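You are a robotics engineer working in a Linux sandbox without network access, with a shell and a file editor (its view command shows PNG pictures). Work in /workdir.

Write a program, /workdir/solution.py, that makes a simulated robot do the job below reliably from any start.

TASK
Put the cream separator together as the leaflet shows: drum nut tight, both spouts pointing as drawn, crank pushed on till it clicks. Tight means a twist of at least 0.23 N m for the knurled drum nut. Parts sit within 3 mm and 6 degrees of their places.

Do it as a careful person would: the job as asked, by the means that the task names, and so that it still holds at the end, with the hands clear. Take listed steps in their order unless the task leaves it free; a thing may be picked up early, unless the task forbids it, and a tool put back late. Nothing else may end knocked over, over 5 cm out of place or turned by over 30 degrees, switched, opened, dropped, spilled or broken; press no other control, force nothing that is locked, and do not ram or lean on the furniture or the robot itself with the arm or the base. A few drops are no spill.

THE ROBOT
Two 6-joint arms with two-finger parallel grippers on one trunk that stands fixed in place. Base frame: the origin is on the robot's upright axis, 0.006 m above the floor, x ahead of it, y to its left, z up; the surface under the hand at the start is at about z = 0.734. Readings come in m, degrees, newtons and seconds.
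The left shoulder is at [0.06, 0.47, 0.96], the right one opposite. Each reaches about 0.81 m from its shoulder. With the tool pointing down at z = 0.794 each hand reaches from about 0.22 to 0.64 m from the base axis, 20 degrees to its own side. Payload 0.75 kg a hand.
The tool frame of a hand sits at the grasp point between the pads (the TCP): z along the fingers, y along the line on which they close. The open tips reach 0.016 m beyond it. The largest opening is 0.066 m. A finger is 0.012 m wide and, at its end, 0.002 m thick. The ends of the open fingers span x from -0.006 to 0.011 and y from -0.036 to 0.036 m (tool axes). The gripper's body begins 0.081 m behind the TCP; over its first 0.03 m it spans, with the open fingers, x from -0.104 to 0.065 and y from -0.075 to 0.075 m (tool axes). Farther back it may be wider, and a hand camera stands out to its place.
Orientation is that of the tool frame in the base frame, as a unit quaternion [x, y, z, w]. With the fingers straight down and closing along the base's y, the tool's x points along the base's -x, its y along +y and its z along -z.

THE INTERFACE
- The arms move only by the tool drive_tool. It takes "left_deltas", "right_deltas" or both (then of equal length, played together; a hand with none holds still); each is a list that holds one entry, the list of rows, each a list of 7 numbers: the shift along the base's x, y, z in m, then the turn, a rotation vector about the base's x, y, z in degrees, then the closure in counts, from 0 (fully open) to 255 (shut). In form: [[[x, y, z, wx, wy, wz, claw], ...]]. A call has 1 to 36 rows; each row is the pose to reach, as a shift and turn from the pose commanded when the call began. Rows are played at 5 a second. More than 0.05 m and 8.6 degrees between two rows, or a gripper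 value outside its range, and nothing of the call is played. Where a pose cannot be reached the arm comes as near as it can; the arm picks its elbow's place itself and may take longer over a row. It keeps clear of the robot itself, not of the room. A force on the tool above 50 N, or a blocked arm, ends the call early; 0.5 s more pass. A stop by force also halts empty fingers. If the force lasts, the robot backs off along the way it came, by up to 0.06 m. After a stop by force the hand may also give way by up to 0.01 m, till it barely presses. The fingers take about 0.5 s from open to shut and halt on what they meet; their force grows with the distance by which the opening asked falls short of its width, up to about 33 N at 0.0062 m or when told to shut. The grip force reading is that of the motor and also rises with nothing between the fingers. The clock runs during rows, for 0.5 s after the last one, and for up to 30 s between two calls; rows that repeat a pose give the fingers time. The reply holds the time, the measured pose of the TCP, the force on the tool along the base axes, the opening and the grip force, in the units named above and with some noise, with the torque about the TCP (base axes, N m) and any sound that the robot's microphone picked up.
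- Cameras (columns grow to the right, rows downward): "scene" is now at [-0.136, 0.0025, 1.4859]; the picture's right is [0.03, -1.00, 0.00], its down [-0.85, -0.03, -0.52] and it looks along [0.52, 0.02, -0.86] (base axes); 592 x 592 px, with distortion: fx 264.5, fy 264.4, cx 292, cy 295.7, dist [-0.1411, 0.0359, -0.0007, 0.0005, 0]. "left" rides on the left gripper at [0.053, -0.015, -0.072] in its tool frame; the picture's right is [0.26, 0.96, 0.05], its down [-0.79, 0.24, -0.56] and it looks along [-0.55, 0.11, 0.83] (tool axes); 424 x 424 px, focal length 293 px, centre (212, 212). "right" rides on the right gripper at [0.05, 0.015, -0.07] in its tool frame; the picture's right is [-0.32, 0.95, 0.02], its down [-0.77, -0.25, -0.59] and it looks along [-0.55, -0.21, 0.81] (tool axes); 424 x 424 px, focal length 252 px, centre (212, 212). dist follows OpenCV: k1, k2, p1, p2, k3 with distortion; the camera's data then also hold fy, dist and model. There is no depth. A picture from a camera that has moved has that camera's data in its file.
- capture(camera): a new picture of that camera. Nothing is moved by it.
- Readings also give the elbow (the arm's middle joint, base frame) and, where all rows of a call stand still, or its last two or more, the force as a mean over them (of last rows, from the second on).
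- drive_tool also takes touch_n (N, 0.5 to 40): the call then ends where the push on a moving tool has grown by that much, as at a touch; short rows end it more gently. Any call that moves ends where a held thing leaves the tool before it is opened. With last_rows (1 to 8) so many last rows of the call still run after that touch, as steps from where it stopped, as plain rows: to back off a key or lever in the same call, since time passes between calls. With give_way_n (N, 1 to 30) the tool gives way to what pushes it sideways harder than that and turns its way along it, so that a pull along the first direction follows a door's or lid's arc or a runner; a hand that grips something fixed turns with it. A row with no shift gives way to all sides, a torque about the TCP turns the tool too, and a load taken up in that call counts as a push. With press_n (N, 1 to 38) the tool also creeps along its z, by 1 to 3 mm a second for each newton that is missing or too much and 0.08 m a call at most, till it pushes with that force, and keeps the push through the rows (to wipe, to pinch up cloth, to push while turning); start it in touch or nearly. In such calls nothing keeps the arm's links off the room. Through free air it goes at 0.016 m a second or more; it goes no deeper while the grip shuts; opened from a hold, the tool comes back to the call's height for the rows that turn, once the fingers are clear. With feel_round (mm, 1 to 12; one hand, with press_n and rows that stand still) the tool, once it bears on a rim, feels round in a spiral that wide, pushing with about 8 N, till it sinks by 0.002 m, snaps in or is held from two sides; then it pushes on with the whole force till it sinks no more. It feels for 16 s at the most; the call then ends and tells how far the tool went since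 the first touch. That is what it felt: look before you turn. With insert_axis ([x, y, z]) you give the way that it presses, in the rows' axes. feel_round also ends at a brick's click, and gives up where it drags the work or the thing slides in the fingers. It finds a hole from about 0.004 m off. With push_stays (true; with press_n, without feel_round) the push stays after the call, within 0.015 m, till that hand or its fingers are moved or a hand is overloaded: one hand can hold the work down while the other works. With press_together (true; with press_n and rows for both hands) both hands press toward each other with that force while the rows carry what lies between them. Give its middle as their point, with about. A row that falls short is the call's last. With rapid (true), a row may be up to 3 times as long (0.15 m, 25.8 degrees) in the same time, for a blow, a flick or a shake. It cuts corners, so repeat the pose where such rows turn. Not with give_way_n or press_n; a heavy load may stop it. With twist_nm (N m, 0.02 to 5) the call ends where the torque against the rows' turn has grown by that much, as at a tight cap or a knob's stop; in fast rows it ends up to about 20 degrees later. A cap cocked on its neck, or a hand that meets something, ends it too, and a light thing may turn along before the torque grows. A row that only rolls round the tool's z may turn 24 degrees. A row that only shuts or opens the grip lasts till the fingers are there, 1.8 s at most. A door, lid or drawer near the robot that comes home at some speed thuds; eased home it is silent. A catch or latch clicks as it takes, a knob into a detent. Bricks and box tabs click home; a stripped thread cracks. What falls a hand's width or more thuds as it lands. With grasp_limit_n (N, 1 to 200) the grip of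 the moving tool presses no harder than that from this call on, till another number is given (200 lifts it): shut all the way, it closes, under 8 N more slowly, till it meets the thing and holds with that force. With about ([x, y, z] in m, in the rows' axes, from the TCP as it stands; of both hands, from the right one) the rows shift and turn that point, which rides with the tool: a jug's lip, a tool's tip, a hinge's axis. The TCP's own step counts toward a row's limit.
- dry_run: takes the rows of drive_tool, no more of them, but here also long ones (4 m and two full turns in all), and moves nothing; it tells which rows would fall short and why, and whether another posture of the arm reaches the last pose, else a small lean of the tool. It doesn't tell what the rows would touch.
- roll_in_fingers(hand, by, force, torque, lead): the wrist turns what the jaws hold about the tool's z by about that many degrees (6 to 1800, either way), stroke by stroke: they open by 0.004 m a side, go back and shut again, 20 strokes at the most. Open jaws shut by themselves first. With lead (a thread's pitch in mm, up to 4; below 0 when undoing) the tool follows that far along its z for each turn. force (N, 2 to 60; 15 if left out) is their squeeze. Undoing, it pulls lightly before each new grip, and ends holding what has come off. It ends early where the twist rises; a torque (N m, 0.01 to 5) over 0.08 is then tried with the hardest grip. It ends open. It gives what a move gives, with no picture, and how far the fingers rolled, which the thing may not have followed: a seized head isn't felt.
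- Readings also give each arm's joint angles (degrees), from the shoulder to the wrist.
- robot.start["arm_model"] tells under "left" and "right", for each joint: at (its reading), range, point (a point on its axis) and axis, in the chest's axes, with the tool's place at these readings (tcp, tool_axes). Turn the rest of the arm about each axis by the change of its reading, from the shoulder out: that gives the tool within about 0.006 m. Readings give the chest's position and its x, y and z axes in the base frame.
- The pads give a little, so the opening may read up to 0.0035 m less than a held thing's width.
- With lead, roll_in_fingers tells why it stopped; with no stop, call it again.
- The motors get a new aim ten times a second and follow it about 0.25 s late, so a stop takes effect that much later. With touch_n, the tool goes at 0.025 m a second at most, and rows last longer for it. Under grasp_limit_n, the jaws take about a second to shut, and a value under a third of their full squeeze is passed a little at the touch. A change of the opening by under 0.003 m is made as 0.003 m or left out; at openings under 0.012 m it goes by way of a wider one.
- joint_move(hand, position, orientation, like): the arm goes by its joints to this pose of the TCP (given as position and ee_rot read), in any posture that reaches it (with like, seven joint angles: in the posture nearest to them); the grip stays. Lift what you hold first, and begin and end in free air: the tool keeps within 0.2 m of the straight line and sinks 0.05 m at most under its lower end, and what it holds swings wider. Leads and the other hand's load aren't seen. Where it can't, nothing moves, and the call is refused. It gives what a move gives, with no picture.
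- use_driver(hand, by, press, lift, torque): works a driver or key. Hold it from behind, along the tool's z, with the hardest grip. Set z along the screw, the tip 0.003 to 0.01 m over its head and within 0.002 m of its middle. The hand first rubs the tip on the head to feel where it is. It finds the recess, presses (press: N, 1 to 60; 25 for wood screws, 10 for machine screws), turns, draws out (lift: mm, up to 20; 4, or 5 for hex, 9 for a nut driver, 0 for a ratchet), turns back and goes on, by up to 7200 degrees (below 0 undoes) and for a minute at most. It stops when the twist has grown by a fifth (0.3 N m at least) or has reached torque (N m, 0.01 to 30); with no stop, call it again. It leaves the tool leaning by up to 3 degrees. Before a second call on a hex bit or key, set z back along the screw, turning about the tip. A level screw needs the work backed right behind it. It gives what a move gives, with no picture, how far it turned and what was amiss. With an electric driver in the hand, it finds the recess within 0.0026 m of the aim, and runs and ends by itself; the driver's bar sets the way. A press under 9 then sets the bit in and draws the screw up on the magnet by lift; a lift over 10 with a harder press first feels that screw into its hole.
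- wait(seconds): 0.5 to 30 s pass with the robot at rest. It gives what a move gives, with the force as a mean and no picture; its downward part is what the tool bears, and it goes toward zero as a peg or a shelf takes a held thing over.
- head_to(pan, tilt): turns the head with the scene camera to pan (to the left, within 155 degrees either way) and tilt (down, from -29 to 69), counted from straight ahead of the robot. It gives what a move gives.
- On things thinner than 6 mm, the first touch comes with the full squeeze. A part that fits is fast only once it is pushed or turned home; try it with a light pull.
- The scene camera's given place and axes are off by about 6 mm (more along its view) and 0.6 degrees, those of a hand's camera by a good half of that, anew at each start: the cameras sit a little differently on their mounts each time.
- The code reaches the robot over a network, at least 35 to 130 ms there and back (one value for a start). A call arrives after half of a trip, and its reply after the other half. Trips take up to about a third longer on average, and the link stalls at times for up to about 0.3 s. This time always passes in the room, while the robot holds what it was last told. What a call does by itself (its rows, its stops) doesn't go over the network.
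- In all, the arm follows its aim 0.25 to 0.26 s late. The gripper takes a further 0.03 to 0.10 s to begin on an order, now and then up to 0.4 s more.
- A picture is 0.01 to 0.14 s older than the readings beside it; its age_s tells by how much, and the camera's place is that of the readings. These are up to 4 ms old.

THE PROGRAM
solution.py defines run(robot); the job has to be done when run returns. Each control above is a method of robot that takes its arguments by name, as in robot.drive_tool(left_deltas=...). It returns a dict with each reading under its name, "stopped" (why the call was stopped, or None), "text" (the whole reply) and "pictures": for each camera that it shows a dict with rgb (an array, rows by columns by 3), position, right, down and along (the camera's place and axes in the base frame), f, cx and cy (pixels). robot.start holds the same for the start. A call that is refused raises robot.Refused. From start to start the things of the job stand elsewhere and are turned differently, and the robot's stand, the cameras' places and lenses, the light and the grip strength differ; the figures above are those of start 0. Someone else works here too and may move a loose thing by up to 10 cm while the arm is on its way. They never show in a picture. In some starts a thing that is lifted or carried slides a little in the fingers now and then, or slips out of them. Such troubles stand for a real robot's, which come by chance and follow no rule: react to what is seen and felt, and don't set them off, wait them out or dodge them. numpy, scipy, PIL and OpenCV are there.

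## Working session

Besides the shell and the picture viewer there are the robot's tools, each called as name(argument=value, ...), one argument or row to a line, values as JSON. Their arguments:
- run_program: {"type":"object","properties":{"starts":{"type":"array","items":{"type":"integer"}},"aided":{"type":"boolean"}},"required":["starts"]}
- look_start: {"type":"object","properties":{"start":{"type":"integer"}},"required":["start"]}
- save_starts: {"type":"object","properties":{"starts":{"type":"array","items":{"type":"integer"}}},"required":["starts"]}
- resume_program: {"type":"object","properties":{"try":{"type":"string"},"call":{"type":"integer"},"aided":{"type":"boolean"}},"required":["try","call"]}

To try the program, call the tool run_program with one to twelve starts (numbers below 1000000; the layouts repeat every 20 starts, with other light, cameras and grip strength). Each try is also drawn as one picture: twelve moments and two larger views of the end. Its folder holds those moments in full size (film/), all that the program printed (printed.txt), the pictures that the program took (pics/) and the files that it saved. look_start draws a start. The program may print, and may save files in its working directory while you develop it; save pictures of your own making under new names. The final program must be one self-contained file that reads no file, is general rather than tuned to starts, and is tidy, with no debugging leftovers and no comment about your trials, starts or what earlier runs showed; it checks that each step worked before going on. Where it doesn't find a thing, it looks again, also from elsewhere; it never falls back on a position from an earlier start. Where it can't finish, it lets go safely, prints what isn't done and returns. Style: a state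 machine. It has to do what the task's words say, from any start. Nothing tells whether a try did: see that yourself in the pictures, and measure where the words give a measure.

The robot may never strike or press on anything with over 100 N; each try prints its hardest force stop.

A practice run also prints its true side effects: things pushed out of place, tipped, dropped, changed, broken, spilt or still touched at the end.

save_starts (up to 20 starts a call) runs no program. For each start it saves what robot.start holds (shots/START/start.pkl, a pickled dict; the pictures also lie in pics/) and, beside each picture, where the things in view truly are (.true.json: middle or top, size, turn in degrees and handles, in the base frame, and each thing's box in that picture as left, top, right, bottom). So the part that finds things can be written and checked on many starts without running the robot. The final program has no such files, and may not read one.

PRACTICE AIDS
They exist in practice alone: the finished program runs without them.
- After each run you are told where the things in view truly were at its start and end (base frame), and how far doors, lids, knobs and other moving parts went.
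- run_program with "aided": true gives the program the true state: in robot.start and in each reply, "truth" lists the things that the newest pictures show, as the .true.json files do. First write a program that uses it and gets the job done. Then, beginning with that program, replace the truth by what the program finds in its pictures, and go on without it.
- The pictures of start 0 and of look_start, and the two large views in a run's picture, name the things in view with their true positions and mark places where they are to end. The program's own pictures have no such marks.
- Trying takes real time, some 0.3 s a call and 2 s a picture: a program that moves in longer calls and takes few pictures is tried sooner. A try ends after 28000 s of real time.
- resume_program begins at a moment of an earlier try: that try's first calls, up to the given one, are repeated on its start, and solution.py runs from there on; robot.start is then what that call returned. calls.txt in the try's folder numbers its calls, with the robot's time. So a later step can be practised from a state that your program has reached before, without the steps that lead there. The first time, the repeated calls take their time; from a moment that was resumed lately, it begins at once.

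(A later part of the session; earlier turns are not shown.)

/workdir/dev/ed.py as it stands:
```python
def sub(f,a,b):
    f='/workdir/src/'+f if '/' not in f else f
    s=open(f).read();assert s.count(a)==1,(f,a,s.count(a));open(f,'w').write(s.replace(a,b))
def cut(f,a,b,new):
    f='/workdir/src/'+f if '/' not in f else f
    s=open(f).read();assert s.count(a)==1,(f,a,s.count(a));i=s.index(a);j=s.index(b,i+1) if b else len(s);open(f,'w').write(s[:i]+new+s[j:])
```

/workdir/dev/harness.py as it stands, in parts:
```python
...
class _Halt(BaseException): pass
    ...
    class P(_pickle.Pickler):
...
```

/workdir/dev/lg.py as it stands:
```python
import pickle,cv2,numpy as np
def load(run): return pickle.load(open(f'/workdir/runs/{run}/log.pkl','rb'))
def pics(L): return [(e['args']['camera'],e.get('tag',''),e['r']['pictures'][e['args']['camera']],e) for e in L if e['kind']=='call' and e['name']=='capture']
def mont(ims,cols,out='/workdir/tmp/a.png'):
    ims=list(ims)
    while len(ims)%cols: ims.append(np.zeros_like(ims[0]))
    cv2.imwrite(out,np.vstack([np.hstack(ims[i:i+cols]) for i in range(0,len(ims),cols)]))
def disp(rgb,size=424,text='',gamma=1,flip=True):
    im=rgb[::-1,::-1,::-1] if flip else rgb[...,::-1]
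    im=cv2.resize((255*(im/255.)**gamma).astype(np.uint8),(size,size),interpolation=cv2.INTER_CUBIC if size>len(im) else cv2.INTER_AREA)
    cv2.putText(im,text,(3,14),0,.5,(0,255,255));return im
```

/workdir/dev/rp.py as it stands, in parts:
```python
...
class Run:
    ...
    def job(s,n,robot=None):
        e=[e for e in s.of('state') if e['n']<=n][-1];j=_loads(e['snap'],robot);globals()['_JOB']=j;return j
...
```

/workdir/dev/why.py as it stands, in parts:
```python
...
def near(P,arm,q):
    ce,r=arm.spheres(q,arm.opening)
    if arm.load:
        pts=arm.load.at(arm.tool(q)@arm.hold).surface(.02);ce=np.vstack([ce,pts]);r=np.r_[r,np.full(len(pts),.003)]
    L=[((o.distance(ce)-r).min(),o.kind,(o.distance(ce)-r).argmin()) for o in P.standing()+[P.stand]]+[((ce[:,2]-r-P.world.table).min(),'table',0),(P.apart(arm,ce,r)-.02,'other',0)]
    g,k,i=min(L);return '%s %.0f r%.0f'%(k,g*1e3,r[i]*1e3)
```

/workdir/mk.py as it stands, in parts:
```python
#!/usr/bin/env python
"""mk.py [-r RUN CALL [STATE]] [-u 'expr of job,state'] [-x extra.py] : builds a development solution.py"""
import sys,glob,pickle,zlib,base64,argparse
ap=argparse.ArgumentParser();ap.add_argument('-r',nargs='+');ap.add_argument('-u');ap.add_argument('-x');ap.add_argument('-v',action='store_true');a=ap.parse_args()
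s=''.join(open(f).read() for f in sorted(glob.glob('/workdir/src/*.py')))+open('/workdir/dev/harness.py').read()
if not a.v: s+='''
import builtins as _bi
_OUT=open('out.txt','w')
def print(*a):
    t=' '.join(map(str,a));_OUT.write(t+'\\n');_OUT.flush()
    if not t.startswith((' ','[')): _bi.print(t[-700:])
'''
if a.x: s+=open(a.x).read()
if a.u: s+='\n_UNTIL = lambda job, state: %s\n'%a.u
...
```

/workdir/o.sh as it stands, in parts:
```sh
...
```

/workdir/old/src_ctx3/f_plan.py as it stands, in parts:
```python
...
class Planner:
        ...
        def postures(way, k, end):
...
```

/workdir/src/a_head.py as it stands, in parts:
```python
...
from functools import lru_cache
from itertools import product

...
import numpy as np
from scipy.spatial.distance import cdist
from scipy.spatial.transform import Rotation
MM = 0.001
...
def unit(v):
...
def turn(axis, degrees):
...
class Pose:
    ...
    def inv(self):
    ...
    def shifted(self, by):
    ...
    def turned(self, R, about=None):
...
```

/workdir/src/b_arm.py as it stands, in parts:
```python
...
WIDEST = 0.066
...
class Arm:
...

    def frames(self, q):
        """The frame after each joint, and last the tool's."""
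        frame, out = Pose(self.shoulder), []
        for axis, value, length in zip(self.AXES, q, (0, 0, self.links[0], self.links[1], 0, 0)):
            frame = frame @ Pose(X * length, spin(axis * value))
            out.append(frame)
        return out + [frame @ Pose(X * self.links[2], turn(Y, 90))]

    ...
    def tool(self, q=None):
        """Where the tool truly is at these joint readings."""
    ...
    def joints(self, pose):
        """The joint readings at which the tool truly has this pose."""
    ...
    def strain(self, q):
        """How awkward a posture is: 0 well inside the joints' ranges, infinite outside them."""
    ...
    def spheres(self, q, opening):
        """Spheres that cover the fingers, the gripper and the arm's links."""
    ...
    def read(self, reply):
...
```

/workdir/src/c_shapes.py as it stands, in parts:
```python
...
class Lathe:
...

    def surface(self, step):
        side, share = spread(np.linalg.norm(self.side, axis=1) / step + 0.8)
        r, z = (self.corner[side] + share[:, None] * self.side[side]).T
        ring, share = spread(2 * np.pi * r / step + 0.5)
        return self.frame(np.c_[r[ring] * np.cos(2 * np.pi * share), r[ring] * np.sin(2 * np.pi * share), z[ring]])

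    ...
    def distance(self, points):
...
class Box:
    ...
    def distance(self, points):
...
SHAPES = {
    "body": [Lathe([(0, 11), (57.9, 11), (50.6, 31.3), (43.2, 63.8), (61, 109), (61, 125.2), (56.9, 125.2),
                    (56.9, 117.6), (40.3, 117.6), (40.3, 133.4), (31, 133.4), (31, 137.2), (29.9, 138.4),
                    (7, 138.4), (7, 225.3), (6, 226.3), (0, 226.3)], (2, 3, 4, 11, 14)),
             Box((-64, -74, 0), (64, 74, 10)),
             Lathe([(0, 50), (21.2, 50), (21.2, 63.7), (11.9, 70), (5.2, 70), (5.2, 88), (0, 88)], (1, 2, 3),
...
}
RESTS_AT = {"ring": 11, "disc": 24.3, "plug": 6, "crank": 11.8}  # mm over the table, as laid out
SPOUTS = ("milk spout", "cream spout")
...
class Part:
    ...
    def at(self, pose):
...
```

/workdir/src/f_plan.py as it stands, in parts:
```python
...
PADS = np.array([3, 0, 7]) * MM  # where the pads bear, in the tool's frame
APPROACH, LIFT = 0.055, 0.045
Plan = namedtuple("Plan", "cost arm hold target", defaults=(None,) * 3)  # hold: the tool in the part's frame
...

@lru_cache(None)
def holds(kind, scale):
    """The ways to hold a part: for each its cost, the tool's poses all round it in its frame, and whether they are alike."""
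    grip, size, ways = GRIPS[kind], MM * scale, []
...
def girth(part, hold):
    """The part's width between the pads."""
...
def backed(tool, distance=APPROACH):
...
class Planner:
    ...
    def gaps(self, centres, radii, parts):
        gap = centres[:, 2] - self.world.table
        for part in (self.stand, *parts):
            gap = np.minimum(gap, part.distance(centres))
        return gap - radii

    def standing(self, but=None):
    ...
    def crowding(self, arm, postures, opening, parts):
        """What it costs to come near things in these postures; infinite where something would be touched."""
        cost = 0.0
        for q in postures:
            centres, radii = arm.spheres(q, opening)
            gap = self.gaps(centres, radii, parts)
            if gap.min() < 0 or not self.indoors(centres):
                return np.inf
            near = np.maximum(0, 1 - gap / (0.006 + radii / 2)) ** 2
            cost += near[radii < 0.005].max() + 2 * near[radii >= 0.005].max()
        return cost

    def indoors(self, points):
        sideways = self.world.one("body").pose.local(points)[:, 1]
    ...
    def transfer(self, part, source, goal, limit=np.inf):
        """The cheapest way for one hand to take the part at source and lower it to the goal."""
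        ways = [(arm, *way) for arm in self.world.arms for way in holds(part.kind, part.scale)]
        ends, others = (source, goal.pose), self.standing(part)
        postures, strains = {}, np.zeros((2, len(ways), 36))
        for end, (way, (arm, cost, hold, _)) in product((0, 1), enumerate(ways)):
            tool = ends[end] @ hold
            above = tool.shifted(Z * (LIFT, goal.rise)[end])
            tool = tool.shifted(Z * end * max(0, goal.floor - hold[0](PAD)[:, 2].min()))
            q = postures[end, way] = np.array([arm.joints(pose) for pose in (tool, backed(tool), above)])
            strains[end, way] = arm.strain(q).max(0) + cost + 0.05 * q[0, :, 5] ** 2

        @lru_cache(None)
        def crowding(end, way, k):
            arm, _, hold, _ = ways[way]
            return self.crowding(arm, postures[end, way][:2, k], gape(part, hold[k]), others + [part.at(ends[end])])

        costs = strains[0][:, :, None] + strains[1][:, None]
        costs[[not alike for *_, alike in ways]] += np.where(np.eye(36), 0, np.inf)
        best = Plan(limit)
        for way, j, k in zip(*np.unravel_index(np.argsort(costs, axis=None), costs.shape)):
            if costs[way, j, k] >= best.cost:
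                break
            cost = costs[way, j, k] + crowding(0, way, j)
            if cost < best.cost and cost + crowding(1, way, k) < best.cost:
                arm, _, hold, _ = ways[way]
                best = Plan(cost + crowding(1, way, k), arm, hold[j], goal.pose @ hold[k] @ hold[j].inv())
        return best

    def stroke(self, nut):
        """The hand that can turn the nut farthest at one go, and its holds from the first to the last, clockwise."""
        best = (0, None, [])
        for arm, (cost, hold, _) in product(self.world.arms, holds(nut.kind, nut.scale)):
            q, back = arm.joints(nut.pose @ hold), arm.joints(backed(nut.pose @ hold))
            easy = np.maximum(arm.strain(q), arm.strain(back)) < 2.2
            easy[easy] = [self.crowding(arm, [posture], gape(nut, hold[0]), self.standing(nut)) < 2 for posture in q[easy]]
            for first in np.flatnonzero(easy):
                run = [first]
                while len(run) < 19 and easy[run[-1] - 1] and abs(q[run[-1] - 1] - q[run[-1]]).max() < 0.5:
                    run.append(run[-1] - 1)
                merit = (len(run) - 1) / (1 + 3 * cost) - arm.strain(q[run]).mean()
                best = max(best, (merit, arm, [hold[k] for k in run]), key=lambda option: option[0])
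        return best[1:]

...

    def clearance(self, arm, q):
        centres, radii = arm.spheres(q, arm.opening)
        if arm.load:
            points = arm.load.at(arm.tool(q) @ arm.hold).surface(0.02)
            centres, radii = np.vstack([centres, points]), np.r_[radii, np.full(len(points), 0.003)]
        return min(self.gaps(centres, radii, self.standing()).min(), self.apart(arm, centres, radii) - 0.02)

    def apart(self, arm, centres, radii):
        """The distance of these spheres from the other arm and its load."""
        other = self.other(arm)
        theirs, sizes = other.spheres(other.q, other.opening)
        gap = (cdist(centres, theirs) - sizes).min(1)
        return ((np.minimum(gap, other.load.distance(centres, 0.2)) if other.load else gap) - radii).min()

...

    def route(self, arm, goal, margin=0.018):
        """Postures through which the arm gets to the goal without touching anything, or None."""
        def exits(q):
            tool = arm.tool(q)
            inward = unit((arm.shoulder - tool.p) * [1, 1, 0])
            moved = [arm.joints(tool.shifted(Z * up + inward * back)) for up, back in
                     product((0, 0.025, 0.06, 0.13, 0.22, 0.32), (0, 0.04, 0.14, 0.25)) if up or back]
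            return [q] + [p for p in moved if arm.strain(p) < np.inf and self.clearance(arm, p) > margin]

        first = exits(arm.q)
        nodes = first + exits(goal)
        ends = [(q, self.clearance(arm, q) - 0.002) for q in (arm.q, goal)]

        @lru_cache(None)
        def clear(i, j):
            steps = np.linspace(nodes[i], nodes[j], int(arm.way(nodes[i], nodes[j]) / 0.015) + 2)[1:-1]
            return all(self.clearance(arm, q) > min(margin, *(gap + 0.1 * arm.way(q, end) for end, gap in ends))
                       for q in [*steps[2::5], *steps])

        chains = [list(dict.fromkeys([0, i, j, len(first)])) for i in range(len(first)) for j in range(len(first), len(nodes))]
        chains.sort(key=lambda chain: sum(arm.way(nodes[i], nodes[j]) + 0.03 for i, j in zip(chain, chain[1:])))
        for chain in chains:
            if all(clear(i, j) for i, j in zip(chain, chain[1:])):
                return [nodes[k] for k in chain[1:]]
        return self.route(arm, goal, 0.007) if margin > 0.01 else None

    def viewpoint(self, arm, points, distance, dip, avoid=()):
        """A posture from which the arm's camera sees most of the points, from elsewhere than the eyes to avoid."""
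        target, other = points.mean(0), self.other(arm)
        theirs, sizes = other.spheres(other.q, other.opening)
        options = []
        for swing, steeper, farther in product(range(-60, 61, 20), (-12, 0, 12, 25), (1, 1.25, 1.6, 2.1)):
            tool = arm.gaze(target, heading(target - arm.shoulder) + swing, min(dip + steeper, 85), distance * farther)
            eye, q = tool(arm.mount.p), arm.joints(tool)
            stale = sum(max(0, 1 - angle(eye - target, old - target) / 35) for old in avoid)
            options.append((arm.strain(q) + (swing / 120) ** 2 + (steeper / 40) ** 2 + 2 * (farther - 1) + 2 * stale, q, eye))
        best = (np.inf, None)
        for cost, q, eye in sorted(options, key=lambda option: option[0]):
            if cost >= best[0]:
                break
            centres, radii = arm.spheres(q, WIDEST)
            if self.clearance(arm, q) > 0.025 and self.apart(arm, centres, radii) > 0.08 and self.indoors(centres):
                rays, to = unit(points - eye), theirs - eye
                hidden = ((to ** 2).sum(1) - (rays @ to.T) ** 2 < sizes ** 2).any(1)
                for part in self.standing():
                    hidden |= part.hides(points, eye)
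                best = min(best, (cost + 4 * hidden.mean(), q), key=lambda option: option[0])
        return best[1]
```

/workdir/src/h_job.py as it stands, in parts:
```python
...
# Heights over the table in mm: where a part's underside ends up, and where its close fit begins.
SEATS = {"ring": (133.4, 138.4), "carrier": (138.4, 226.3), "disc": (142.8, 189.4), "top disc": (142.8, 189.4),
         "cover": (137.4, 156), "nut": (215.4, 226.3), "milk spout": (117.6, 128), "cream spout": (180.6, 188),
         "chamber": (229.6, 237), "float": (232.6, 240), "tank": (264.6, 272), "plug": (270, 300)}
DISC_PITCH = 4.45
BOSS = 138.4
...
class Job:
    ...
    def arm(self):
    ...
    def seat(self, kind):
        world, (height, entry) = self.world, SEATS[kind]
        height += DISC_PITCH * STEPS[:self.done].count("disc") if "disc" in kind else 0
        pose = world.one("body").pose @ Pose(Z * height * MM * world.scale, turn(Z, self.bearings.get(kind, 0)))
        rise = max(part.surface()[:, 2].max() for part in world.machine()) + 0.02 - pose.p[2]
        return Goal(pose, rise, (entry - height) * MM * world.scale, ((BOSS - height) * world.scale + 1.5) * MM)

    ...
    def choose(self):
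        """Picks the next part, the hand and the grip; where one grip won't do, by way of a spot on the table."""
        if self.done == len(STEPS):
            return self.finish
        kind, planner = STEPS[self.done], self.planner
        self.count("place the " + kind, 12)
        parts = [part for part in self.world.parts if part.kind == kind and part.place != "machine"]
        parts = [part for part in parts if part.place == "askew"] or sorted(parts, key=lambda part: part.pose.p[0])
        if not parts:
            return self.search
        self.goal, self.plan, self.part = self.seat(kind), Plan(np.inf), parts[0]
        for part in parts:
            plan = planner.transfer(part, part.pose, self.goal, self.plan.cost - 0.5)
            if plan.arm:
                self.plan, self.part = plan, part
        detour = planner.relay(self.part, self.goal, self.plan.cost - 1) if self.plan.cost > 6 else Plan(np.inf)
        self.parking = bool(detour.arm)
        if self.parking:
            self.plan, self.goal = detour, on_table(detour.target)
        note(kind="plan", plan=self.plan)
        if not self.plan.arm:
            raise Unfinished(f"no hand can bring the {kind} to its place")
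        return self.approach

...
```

```bash
cd /workdir; ./o.sh 020:5 0 9999
```

```text
574 CARRY 576 ALIGN track milk spout [577] merit 58 38 58 58 51 55 moved [-2.5 0.3 -1.] [-1.3 1.8 0.9] on body [-209.9 -21.4 48.2]
577 LOWER 588 RELEASE [591] CHOOSE 13 milk spout plan 0.15 left lean 15 q [-55. -40. 70. -17. 53. 64.] [-41. -50. 66. 6. 62. -30.]
591 APPROACH track milk spout [593] merit 70 59 69 70 moved [-2.5 -3. -1.] [0. -0. 2.4] on body
593 GRASP 602 CARRY 603 ALIGN track milk spout [606, 605] merit 72 66 70 moved [0.1 0.7 1.] [0.4 0.5 1.7] on body [1.2 0.8 254.3]
606 LOWER track milk spout [612, 613] merit 74 74 74 75 74 75 moved [-0.1 -0.8 -0.2] [0.1 0.2 -0.4] on body [-1.1 -0.3 143.3]
622 RELEASE 625 VERIFY track milk spout [626, 627] merit 79 66 79 78 78 78 77 moved [0.2 0.4 2.1] [0.3 0.8 -0.5] on body [0.3 0.4 119.9]
[627] CHOOSE 14 cream spout plan 0.28 right lean 15 q [38. -26. 48. -18. 59. 58.] [62. -34. 63. 3. 46. -25.]
627 APPROACH track cream spout [629] merit 80 77 80 moved [1.2 1. -1.8] [0. 0. -0.9] on body
629 GRASP 636 CARRY 639 ALIGN track cream spout [640] merit 71 14 70 71 70 70 moved [-0.9 5. 5.9] [-0.5 2.8 -6.5] on body [-205.8 -21.8 57.3]
640 LOWER 649 RELEASE [652] CHOOSE 14 cream spout plan 0.13 left lean 15 q [-57. -47. 88. -3. 35. 4.] [-44. -53. 62. 11. 72. -53.]
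652 APPROACH track cream spout [656] merit 80 77 80 moved [1.5 -0.6 -1.] [-0. 0. -0.9] on body
656 GRASP 663 CARRY 664 ALIGN track cream spout [667, 666] merit 76 30 76 75 71 moved [5.2 0.1 1.9] [-1.3 0.1 7.9] on body [3.7 2. 251.3]
667 LOWER track cream spout [672, 673] merit 75 72 75 75 moved [-0.4 -1.2 1.9] [-0.4 0. -0.1] on body [-1.3 -1.6 206.4]
682 ALIGN track cream spout [684, 683] merit 75 68 74 74 74 moved [1. 0.8 -1.4] [0.5 1.3 0.] on body [0.1 2.7 247.1]
684 LOWER track cream spout [689, 690] merit 73 72 73 moved [-0.3 -0.4 -0.2] [-0.1 0.7 0.2] on body [0.4 -0.9 204.2]
697 RELEASE 700 VERIFY track cream spout [701, 702] merit 77 69 77 77 73 moved [-0. -1.2 3.9] [-0.1 0.3 -0.] on body [-0.2 -1.2 184.8]
track cream spout [701, 702, 704] merit 81 68 80 77 moved [0.5 -0.6 3.] [-0.2 0.2 -0.4] on body [0.5 -0.7 183.9]
track cream spout [701, 702, 704, 706] merit 81 65 80 80 79 moved [0.4 -1.1 3.3] [-0.2 0.1 -0.5] on body [0.3 -1.2 184.2]
[706] CHOOSE 14 cream spout plan 0.10 left lean 15 q [-39. -51. 58. 3. 69. -16.] [-40. -51. 59. 3. 68. -17.]
706 APPROACH 707 GRASP 714 CARRY 715 ALIGN track cream spout [718, 717] merit 77 57 76 76 76 moved [3.9 -1. -1.5] [0. 0.3 4.3] on body [1.8 -0.3 250.4]
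718 LOWER track cream spout [723, 724] merit 74 70 74 74 moved [-0.5 -1.1 1.4] [-0.5 0.1 0.4] on body [-1.3 -0.9 206.3]
734 ALIGN track cream spout [736, 735] merit 76 60 74 75 moved [1.7 -0.2 -2.3] [0.5 1. -0.3] on body [1.4 0.6 253.7]
736 LOWER track cream spout [741, 742] merit 75 73 74 74 moved [-0.5 0.1 -1.1] [0.3 0.4 0.2] on body [-0.8 0.9 202.1]
750 RELEASE 753 VERIFY track cream spout [754, 755] merit 78 65 78 78 78 77 76 moved [-0.3 0.3 3.6] [0.1 0.4 -0.1] on body [-0.3 0.4 184.5]
track cream spout [754, 755, 757] merit 80 66 79 79 moved [-0.2 0. 3.9] [-0.1 0.2 -0.6] on body [-0.2 0. 184.8]
track cream spout [754, 755, 757, 759] merit 82 66 81 81 81 moved [-0.1 0.4 3.6] [0.1 0.2 -0.6] on body [-0.1 0.5 184.5]
[759] CHOOSE 14 cream spout plan 0.10 left lean 15 q [-39. -51. 58. 3. 69. -16.] [-40. -51. 59. 3. 68. -17.]
759 APPROACH 760 GRASP 767 CARRY 768 ALIGN track cream spout [771, 770] merit 77 53 76 76 75 moved [4.1 -1.1 -1.] [-0.2 0.1 4.1] on body [2.6 -1.4 251.]
771 LOWER track cream spout [776, 777] merit 75 72 74 74 74 moved [0.4 -0.9 -1.2] [-0.2 0.2 0.7] on body [0.2 -1.4 205.]
786 ALIGN track cream spout [788, 787] merit 76 74 76 76 moved [1.1 -0.7 -1.3] [-0.7 0. 0.1] on body [-0.8 -1.7 249.8]
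788 LOWER track cream spout [793, 794] merit 76 76 76 76 moved [0.5 -0.7 -1.1] [-0.1 0. 0.3] on body [0.9 -0.2 206.]
804 ALIGN track cream spout [806, 805] merit 76 75 75 75 moved [0.9 -0.3 -1.3] [0.1 0.8 0.1] on body [1.1 1.2 251.9]
806 LOWER track cream spout [811, 812] merit 76 76 75 75 moved [0.1 -0.5 -1.] [-0.1 0.1 0.3] on body [-0.8 0.1 203.]
820 ALIGN track cream spout [822, 821] merit 76 75 76 76 moved [1.1 -0.1 -1.3] [-0.3 -0.1 -0.1] on body [1. -0.6 251.5]
822 LOWER track cream spout [827, 828] merit 75 75 74 moved [-0.3 -0.5 -0.9] [-0.1 0.4 0.7] on body [-1.3 1. 206.7]
838 ALIGN track cream spout [840, 839] merit 76 74 75 75 75 moved [0.9 -0.7 -1.9] [-0.1 0.7 0.3] on body [-2. -0.6 249.6]
840 LOWER track cream spout [845, 846] merit 75 74 74 74 75 moved [0.6 -0.9 -1.1] [-0.2 0.2 0.1] on body [0. -0.7 205.4]
Giving up: too many tries to fit the cream spout.
854 GIVE_UP wall 383 calls 854
```

```bash
cd /workdir/dev; python - <<'EOF'
from ed import *
f='h_job.py'
cut(f,'SEATS = {','DISC_PITCH =','''SEATS = {"ring": (133.4, 138.4), "carrier": (138.4, 226.3), "disc": (142.8, 189.4), "top disc": (142.8, 189.4),
         "cover": (137.6, 156), "nut": (215.7, 226.3), "milk spout": (119.9, 126), "cream spout": (184.5, 190),
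         "chamber": (235, 240.5), "float": (238, 245.5), "tank": (271.5, 277), "plug": (276, 306)}
''')
EOF
cat > x_p.py <<'EOF'

def _patch(job):
    job.tries.clear();job.goal=job.seat(job.part.kind)
EOF
cd ..; ./o.sh 020:5 742 753 m | cut -c1-70; ./mk.py -r 020_start5 700 -x dev/x_p.py -u 'job.done==19 or max(job.tries.values(),default=0)>2'
```

```text
[743] miss [-0.6 -1.5 -3.5] 0.5deg open 2.2 F [-13. -0. -3.4]
[744] miss [1.2 1.1 1.6] 0.2deg open 2.2 F [4.2 -0.1 4.9]
[745] miss [0.6 0.1 0.3] 0.3deg open 2.2 F [3.2 0.8 4.4]
[746] miss [-0.1 -0.2 0.6] 0.4deg open 2.2 F [4. 1.2 5.1]
[747] miss [0.1 -0.8 -0.8] 0.2deg open 2.2 F [-2.3 -0.4 2.1]
[748] miss [0.8 -0.4 2.7] 0.2deg open 2.2 F [9.4 -0.8 12.2]
[749] miss [1.4 0.8 2.6] 0.5deg open 2.2 F [10.7 -1.2 12.4]
[750] miss [0.7 0.5 2.3] 0.5deg open 2.2 F [17.1 -0.2 12.2]
750 RELEASE 753 VERIFY track cream spout [754, 755] merit 78 65 78 78 
track cream spout [754, 755, 757] merit 80 66 79 79 moved [-0.2 0. 3.9
track cream spout [754, 755, 757, 759] merit 82 66 81 81 81 moved [-0.

verify 14
```

resume_program(
  try="020_start5",
  call=700,
  aided=true,
)

```text
start 5: the program ran to its end; ended at 1466 s after 38 calls; force stops 0; side effects: sep float is still touched; picture: runs/021_start5/film.png
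truly, at the start (base frame, m): rubber sealing ring middle [0.453, -0.168, 0.753], turned -100.0 degrees; disc carrier middle [0.322, 0.101, 0.77], turned 7.0 degrees; cone disc middle [0.234, 0.454, 0.77], turned -55.0 degrees; cone disc middle [0.256, 0.375, 0.77], turned 20.0 degrees; cone disc middle [0.278, 0.295, 0.77], turned 130.0 degrees; cone disc middle [0.299, 0.216, 0.77], turned 59.0 degrees; cone disc middle [0.314, 0.476, 0.77], turned 16.0 degrees; cone disc middle [0.335, 0.397, 0.77], turned 66.0 degrees; cone disc middle [0.357, 0.317, 0.77], turned -83.0 degrees; cone disc middle [0.379, 0.238, 0.77], turned -179.0 degrees; brass top disc middle [0.295, 0.572, 0.753], turned 173.0 degrees; drum cover middle [0.366, 0.01, 0.776], turned -97.0 degrees; white milk spout middle [0.622, 0.122, 0.772], turned 31.0 degrees; yellow cream spout middle [0.609, -0.09, 0.765], turned 113.0 degrees; float chamber middle [0.507, 0.403, 0.759], turned -20.0 degrees; red float middle [0.434, -0.026, 0.751], turned 64.0 degrees
truly, at the end (base frame, m): white milk spout middle [0.454, 0.123, 0.883], turned -175.0 degrees; yellow cream spout middle [0.418, 0.078, 0.937], turned -84.0 degrees; float chamber middle [0.458, 0.083, 0.977], turned -74.0 degrees; red float middle [0.434, -0.024, 0.791], turned 63.0 degrees; milk tank middle [0.647, -0.349, 0.782], turned -72.0 degrees; white tap plug middle [0.287, -0.147, 0.795], turned 125.0 degrees; crank handle middle [0.454, -0.328, 0.75], turned 156.0 degrees; ring rest middle [0.449, -0.168, 0.745], turned -93.0 degrees; plug holder middle [0.287, -0.147, 0.756], turned -92.0 degrees; drying board middle [0.306, 0.346, 0.761], turned -75.0 degrees
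carry: no free way
wall 90 cpu 22 calls 738
```

```bash
cd /workdir; ./o.sh 021:5 0 9999 | sed 's/merit \([0-9-]*\) [0-9 ]*/m\1 /'
```

```text
700 VERIFY track cream spout [701, 702] m78 moved [0.2 -0.6 -0.4] [-0.1 0.3 0.1] on body [0.1 -0.6 184.1]
[702] CHOOSE 15 chamber plan 0.10 left lean 15 q [-16. -49. 96. 2. 29. -8.] [-48. -51. 52. -6. 75. 17.]
702 APPROACH track chamber [704] m74 moved [0.6 1.2 -0.1] [-0. 0. 0.] on body
704 GRASP 711 CARRY 714 ALIGN track chamber [717, 716] m63 moved [0.3 -1. 0.8] [-0.7 0.3 -1.] on body [-1.3 0.3 261.6]
717 LOWER 723 RELEASE 726 VERIFY track chamber [727, 728] m72 moved [1.1 -0.5 -0.8] [-0.2 -0.2 0.] on body [1.1 -0.6 234.2]
[728] CHOOSE 16 float plan 2.64 left lean 35 q [-62. -19. 44. 38. 55. -83.] [-49. -59. 72. 19. 47. -35.]
728 APPROACH track float [731] m81 moved [0.9 1.1 -1.] [-0. -0. 0.] on body
731 GRASP 738 CARRY carry: no free way
738 RECOVER wall 90 calls 738
```

```bash
cd /workdir/dev; cat > t12.py <<'EOF'
from rp import *
exec(open('why.py').read())
R=Run(sys.argv[1]);n=int(sys.argv[2]);J=R.job(n);P=J.planner;arm=J.arm
goal=arm.joints(J.plan.target.shifted(Z*J.goal.rise)@J.plan.hold) if arm.load else arm.joints(backed(J.part.pose@J.plan.hold))
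for q in(arm.q,goal):
    print(np.degrees(q),near(P,arm,q));tool=arm.tool(q);inward=unit((arm.shoulder-tool.p)*[1,1,0])
    for up in(0,.025,.06,.13,.22,.32):
        print(up,[near(P,arm,p) if arm.strain(p)<np.inf else '-' for p in[arm.joints(tool.shifted(Z*up+inward*b)) for b in(0,.04,.14,.25)]])
t=time.time();r=P.route(arm,goal);print(r and np.degrees(r),time.time()-t)
EOF
python t12.py 021:5 738
```

```text
[-61.8 -23.5  45.2  35.7  57.7 -79.1] milk spout 5 r21
0 ['milk spout 5 r21', 'cream spout 2 r31', 'cream spout -18 r31', 'robot -1 r17']
0.025 ['cream spout 4 r21', 'cream spout -12 r21', 'cream spout -4 r21', 'robot 18 r17']
0.06 ['cream spout 5 r21', 'cream spout -21 r21', 'cream spout -2 r10', 'board 30 r50']
0.13 ['chamber 14 r10', 'cream spout 5 r1', 'cream spout -7 r3', 'board 30 r50']
0.22 ['-', 'chamber 12 r3', 'board 30 r50', 'board 30 r50']
0.32 ['-', '-', 'board 30 r50', 'board 30 r50']
[-48.7 -60.7  64.2  16.   56.2 -30.9] board 30 r50
0 ['board 30 r50', 'chamber 18 r3', 'board 30 r50', 'board 30 r50']
0.025 ['board 30 r50', 'board 30 r50', 'board 30 r50', 'board 30 r50']
0.06 ['board 30 r50', 'board 30 r50', 'board 30 r50', 'board 30 r50']
0.13 ['board 30 r50', 'board 30 r50', 'board 30 r50', 'board 30 r50']
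0.22 ['-', '-', 'board 30 r50', 'board 30 r50']
0.32 ['-', '-', '-', '-']
None 0.2942798137664795
```

```bash
cd /workdir/dev; python - <<'EOF'
from ed import *
f='f_plan.py'
cut(f,'''            near = np.maximum(0, 1 - gap''','''        return cost

''','''            finger = radii < 0.012
            near = np.maximum(0, 1 - gap / np.where(finger, 0.006 + radii / 2, 0.022)) ** 2
            cost += near[finger].max() + 4 * near[~finger].max()
''')
sub(f,'postures[end, way][:2, k]','postures[end, way][:, k]')
cut(f,'''    def clearance(self''','    def apart','''    def clearance(self, arm, q):
        centres, radii = arm.spheres(q, arm.opening)
        if arm.load:
            points = arm.load.at(arm.tool(q) @ arm.hold).surface(0.02)
            centres, radii = np.vstack([centres, points]), np.r_[radii, np.full(len(points), 0.002)]
        return min(self.gaps(centres, radii, self.standing()).min(), self.apart(arm, centres, radii) - 0.02)

''')
cut(f,'''    def route(self''','    def viewpoint','''    def climb(self, arm, q):
        """Postures by which the hand gains room step by step, from q out into the open; None if it is shut in."""
        path, room = [q], self.clearance(arm, q)
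        while room < MARGIN:
            tool = arm.tool(path[-1])
            steps = [(way[2], arm.joints(tool.turned(turn(Z, yaw)).shifted(way * 0.015)))
                     for yaw, way in product((0, -6, 6), unit(list(product((0, -1, 1), (0, -1, 1), (1, 0.1)))))]
            steps = [(self.clearance(arm, step), up, step) for up, step in steps if arm.strain(step) < np.inf]
            gained, _, step = max(steps, key=lambda option: min(option[0], MARGIN) + 0.003 * option[1], default=(-1, 0, q))
            if gained < min(room - MM, 0.004) or len(path) > 20:
                return None
            path, room = path + [step], gained
        return path

    def route(self, arm, goal):
        """Postures through which the arm gets to the goal without touching anything, or None."""
        def exits(q):
            tool = arm.tool(q)
            inward = unit((arm.shoulder - tool.p) * [1, 1, 0])
            shifts = [Z * up + inward * back for up, back in product((0.04, 0.12, 0.22, 0.32, 0), (0, 0.05, 0.2)) if up or back]
            shifts += [Z * up + np.cross(Z, inward) * aside for up, aside in product((0.02, 0.25), (-0.1, 0.1))] + [-0.1 * tool.axis]
            moved = [arm.joints(tool.shifted(shift)) for shift in shifts]
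            return [p for p in moved if arm.strain(p) < np.inf and self.clearance(arm, p) > MARGIN]

        @lru_cache(None)
        def clear(i, j):
            steps = np.linspace(nodes[i], nodes[j], int(arm.way(nodes[i], nodes[j]) / 0.015) + 2)[1:-1]
            return all(self.clearance(arm, q) > MARGIN - 0.003 for q in [*steps[2::5], *steps])

        out, home = self.climb(arm, arm.q), self.climb(arm, goal)
        if not out or not home:
            return None
        nodes = [out[-1], home[-1], *exits(out[-1]), *exits(home[-1])]
        lengths = np.array([[arm.way(a, b) + 0.03 for a in nodes] for b in nodes])
        while True:
            before, chain = dijkstra(lengths, indices=1, return_predecessors=True)[1], [0]
            while chain[-1] > 1 or len(chain) == 1:
                chain.append(before[chain[-1]])
            if chain[-1] < 0:
                return None
            barred = next((leg for leg in zip(chain, chain[1:]) if not clear(*sorted(leg))), None)
            if not barred:
                return out[1:] + [nodes[k] for k in chain[1:-1]] + home[::-1]
            lengths[barred] = lengths[barred[::-1]] = 0

''')
sub(f,'APPROACH, LIFT = 0.055, 0.045','APPROACH, LIFT, MARGIN = 0.055, 0.045, 0.02')
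sub('a_head.py','from scipy.spatial.distance','from scipy.sparse.csgraph import dijkstra\nfrom scipy.spatial.distance')
f='c_shapes.py'
sub(f,'''    def surface(self, step):
        side, share''','''    @lru_cache(None)
    def surface(self, step):
        side, share''')
f='h_job.py'
sub(f,'self.plan.cost - 1) if self.plan.cost > 6','self.plan.cost - 2) if self.plan.cost > 4.5')
sub(f,'"chamber": (235, 240.5), "float": (238, 245.5), "tank": (271.5, 277), "plug": (276, 306)','"chamber": (234.4, 240.5), "float": (237.4, 245), "tank": (270.5, 276.5), "plug": (275, 305)')
sub(f,'(184.5, 190)','(184.3, 190)')
sub(f,'+ 0.02 - pose.p[2]','+ 0.024 - pose.p[2]')
EOF
python t12.py 021:5 738 | tail -12; cat > t13.py <<'EOF'
from rp import *
import cProfile,pstats
R=Run(sys.argv[1]);J=R.job(int(sys.argv[2]));pr=cProfile.Profile();t=time.time();pr.runcall(J.choose);print(J.parking,time.time()-t)
if len(sys.argv)>3:pstats.Stats(pr).sort_stats('cumtime').print_stats(14)
EOF
python t13.py 021:5 728 p | cut -c1-130 | grep -v '^$'
```

```text
0.06 ['cream spout 5 r21', 'cream spout -21 r21', 'cream spout -2 r10', 'board 30 r50']
0.13 ['chamber 14 r10', 'cream spout 5 r1', 'cream spout -7 r3', 'board 30 r50']
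0.22 ['-', 'chamber 12 r3', 'board 30 r50', 'board 30 r50']
0.32 ['-', '-', 'board 30 r50', 'board 30 r50']
[-48.7 -60.7  64.2  16.   56.2 -30.9] board 30 r50
0 ['board 30 r50', 'chamber 18 r3', 'board 30 r50', 'board 30 r50']
0.025 ['board 30 r50', 'board 30 r50', 'board 30 r50', 'board 30 r50']
0.06 ['board 30 r50', 'board 30 r50', 'board 30 r50', 'board 30 r50']
0.13 ['board 30 r50', 'board 30 r50', 'board 30 r50', 'board 30 r50']
0.22 ['-', '-', 'board 30 r50', 'board 30 r50']
0.32 ['-', '-', '-', '-']
None 0.2292935848236084
   plan 2.02 left lean 35 q [-63. -14.  34.  36.  65. -88.] [-44. -61.  75.  -1.  41.  -0.]
False 0.6576347351074219
         594352 function calls (594332 primitive calls) in 0.658 seconds
   Ordered by: cumulative time
   List reduced from 195 to 14 due to restriction <14>
   ncalls  tottime  percall  cumtime  percall filename:lineno(function)
        1    0.000    0.000    0.658    0.658 /workdir/src/h_job.py:188(choose)
        1    0.002    0.002    0.654    0.654 /workdir/src/f_plan.py:109(transfer)
      186    0.001    0.000    0.632    0.003 /workdir/src/f_plan.py:121(crowding)
      186    0.003    0.000    0.630    0.003 /workdir/src/f_plan.py:92(crowding)
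      286    0.010    0.000    0.564    0.002 /workdir/src/f_plan.py:83(gaps)
     9724    0.076    0.000    0.555    0.000 /workdir/src/c_shapes.py:209(distance)
     4631    0.126    0.000    0.309    0.000 /workdir/src/c_shapes.py:62(distance)
    55728    0.137    0.000    0.137    0.000 {method 'reduce' of 'numpy.ufunc' objects}
      286    0.005    0.000    0.060    0.000 /workdir/src/b_arm.py:131(spheres)
    14223    0.005    0.000    0.048    0.000 {method 'sum' of 'numpy.ndarray' objects}
    14505    0.039    0.000    0.041    0.000 /workdir/src/a_head.py:72(local)
```

```bash
cd /workdir/dev; python - <<'EOF'
from ed import *
f='f_plan.py'
sub(f,'''        return min(self.gaps(centres, radii, self.standing()).min(), self.apart(arm, centres, radii) - 0.02)
''','''        gap = self.gaps(centres, radii, self.standing(arm.load)).min()
        return min(gap, self.apart(arm, centres, radii) - 0.02) if arm in self.world.arms else gap
''')
sub(f,'''        costs = strains[0]''','''        @lru_cache(None)
        def shut_in(end, way, k):
            arm, _, hold, _ = ways[way]
            empty, loaded = arm.imagined(WIDEST), arm.imagined(girth(part, hold[k]), part, hold[k].inv())
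            return not (self.climb(empty, postures[end, way][1, k]) and self.climb(loaded, postures[end, way][2, k]))

        costs = strains[0]''')
cut(f,'''        best = Plan(limit)
        for way''','    def stroke','''        queue = [(costs[way, j, k], 0, way, j, k) for way, j, k in zip(*np.nonzero(costs < limit))]
        heapify(queue)
        while queue:
            cost, end, way, j, k = heappop(queue)
            if cost >= limit:
                break
            if end < 2:
                heappush(queue, (cost + crowding(end, way, (j, k)[end]), end + 1, way, j, k))
            elif not (shut_in(0, way, j) or shut_in(1, way, k)):
                arm, _, hold, _ = ways[way]
                return Plan(cost, arm, hold[j], goal.pose @ hold[k] @ hold[j].inv())
        return Plan(limit)

''')
sub('a_head.py','from itertools','from heapq import heapify, heappop, heappush\nfrom itertools')
sub('b_arm.py','''    def frames(self''','''    def imagined(self, opening, load=None, hold=None):
        """A copy to plan with."""
        arm = copy(self)
        arm.opening, arm.load, arm.hold = opening, load, hold
        return arm

    def frames(self''')
sub(f,'''        for part in (self.stand, *parts):
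            gap = np.minimum(gap, part.distance(centres))
''','''        near = cdist([part.pose.p for part in parts], centres).min(1) < [REACH[part.kind] + 0.09 for part in parts]
        for part in (self.stand, *compress(parts, near)):
            gap = np.minimum(gap, part.distance(centres))
''')
sub('a_head.py','import product','import compress, product')
sub('c_shapes.py','RESTS_AT =','REACH = {kind: max(np.linalg.norm(solid.centre) + solid.radius for solid in solids) for kind, solids in SHAPES.items()}\nRESTS_AT =')
EOF
python t13.py 021:5 728; python - <<'EOF'
from rp import *
exec(open('why.py').read())
R=Run('021:5');J=R.job(738);P=J.planner;arm=J.arm;q=arm.q
for i in range(8):
    tool=arm.tool(q)
    steps=[(yaw,way,arm.joints(tool.turned(turn(Z,yaw)).shifted(way*.015))) for yaw,way in product((0,-6,6),unit(list(product((0,-1,1),(0,-1,1),(1,.1)))))]
    b=max(steps,key=lambda s:min(P.clearance(arm,s[2]),.02)+.003*s[1][2]);q=b[2];print(b[0],b[1],near(P,arm,q),arm.strain(q))
EOF
```

```text
   plan 2.02 left lean 35 q [-63. -14.  34.  36.  65. -88.] [-44. -61.  75.  -1.  41.  -0.]
False 0.6185109615325928
6 [-0.7  0.   0.7] milk spout 22 r21 0.05477349503338394
6 [0. 0. 1.] cream spout 20 r21 0.4035079549669715
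6 [0. 0. 1.] body 21 r3 1.3607356360200673
0 [0. 0. 1.] cream spout 24 r21 1.5381744543758908
0 [0. 0. 1.] milk spout 28 r1 1.791592556838121
0 [0. 0. 1.] milk spout 28 r1 2.1524136680116737
0 [0. 0. 1.] milk spout 28 r1 2.6800458972962344
0 [0. 0. 1.] cream spout 28 r1 inf
```

```bash
cd /workdir && ls && wc -l src/*.py
```

```text
crop.py
dev
mk.py
mo.py
o.sh
old
pics
runs
shots
show.py
solution.py
src
start0
tmp
tv.py
   94 src/a_head.py
  289 src/b_arm.py
  218 src/c_shapes.py
  220 src/d_view.py
  320 src/e_world.py
  281 src/f_plan.py
  387 src/h_job.py
 1809 total
```

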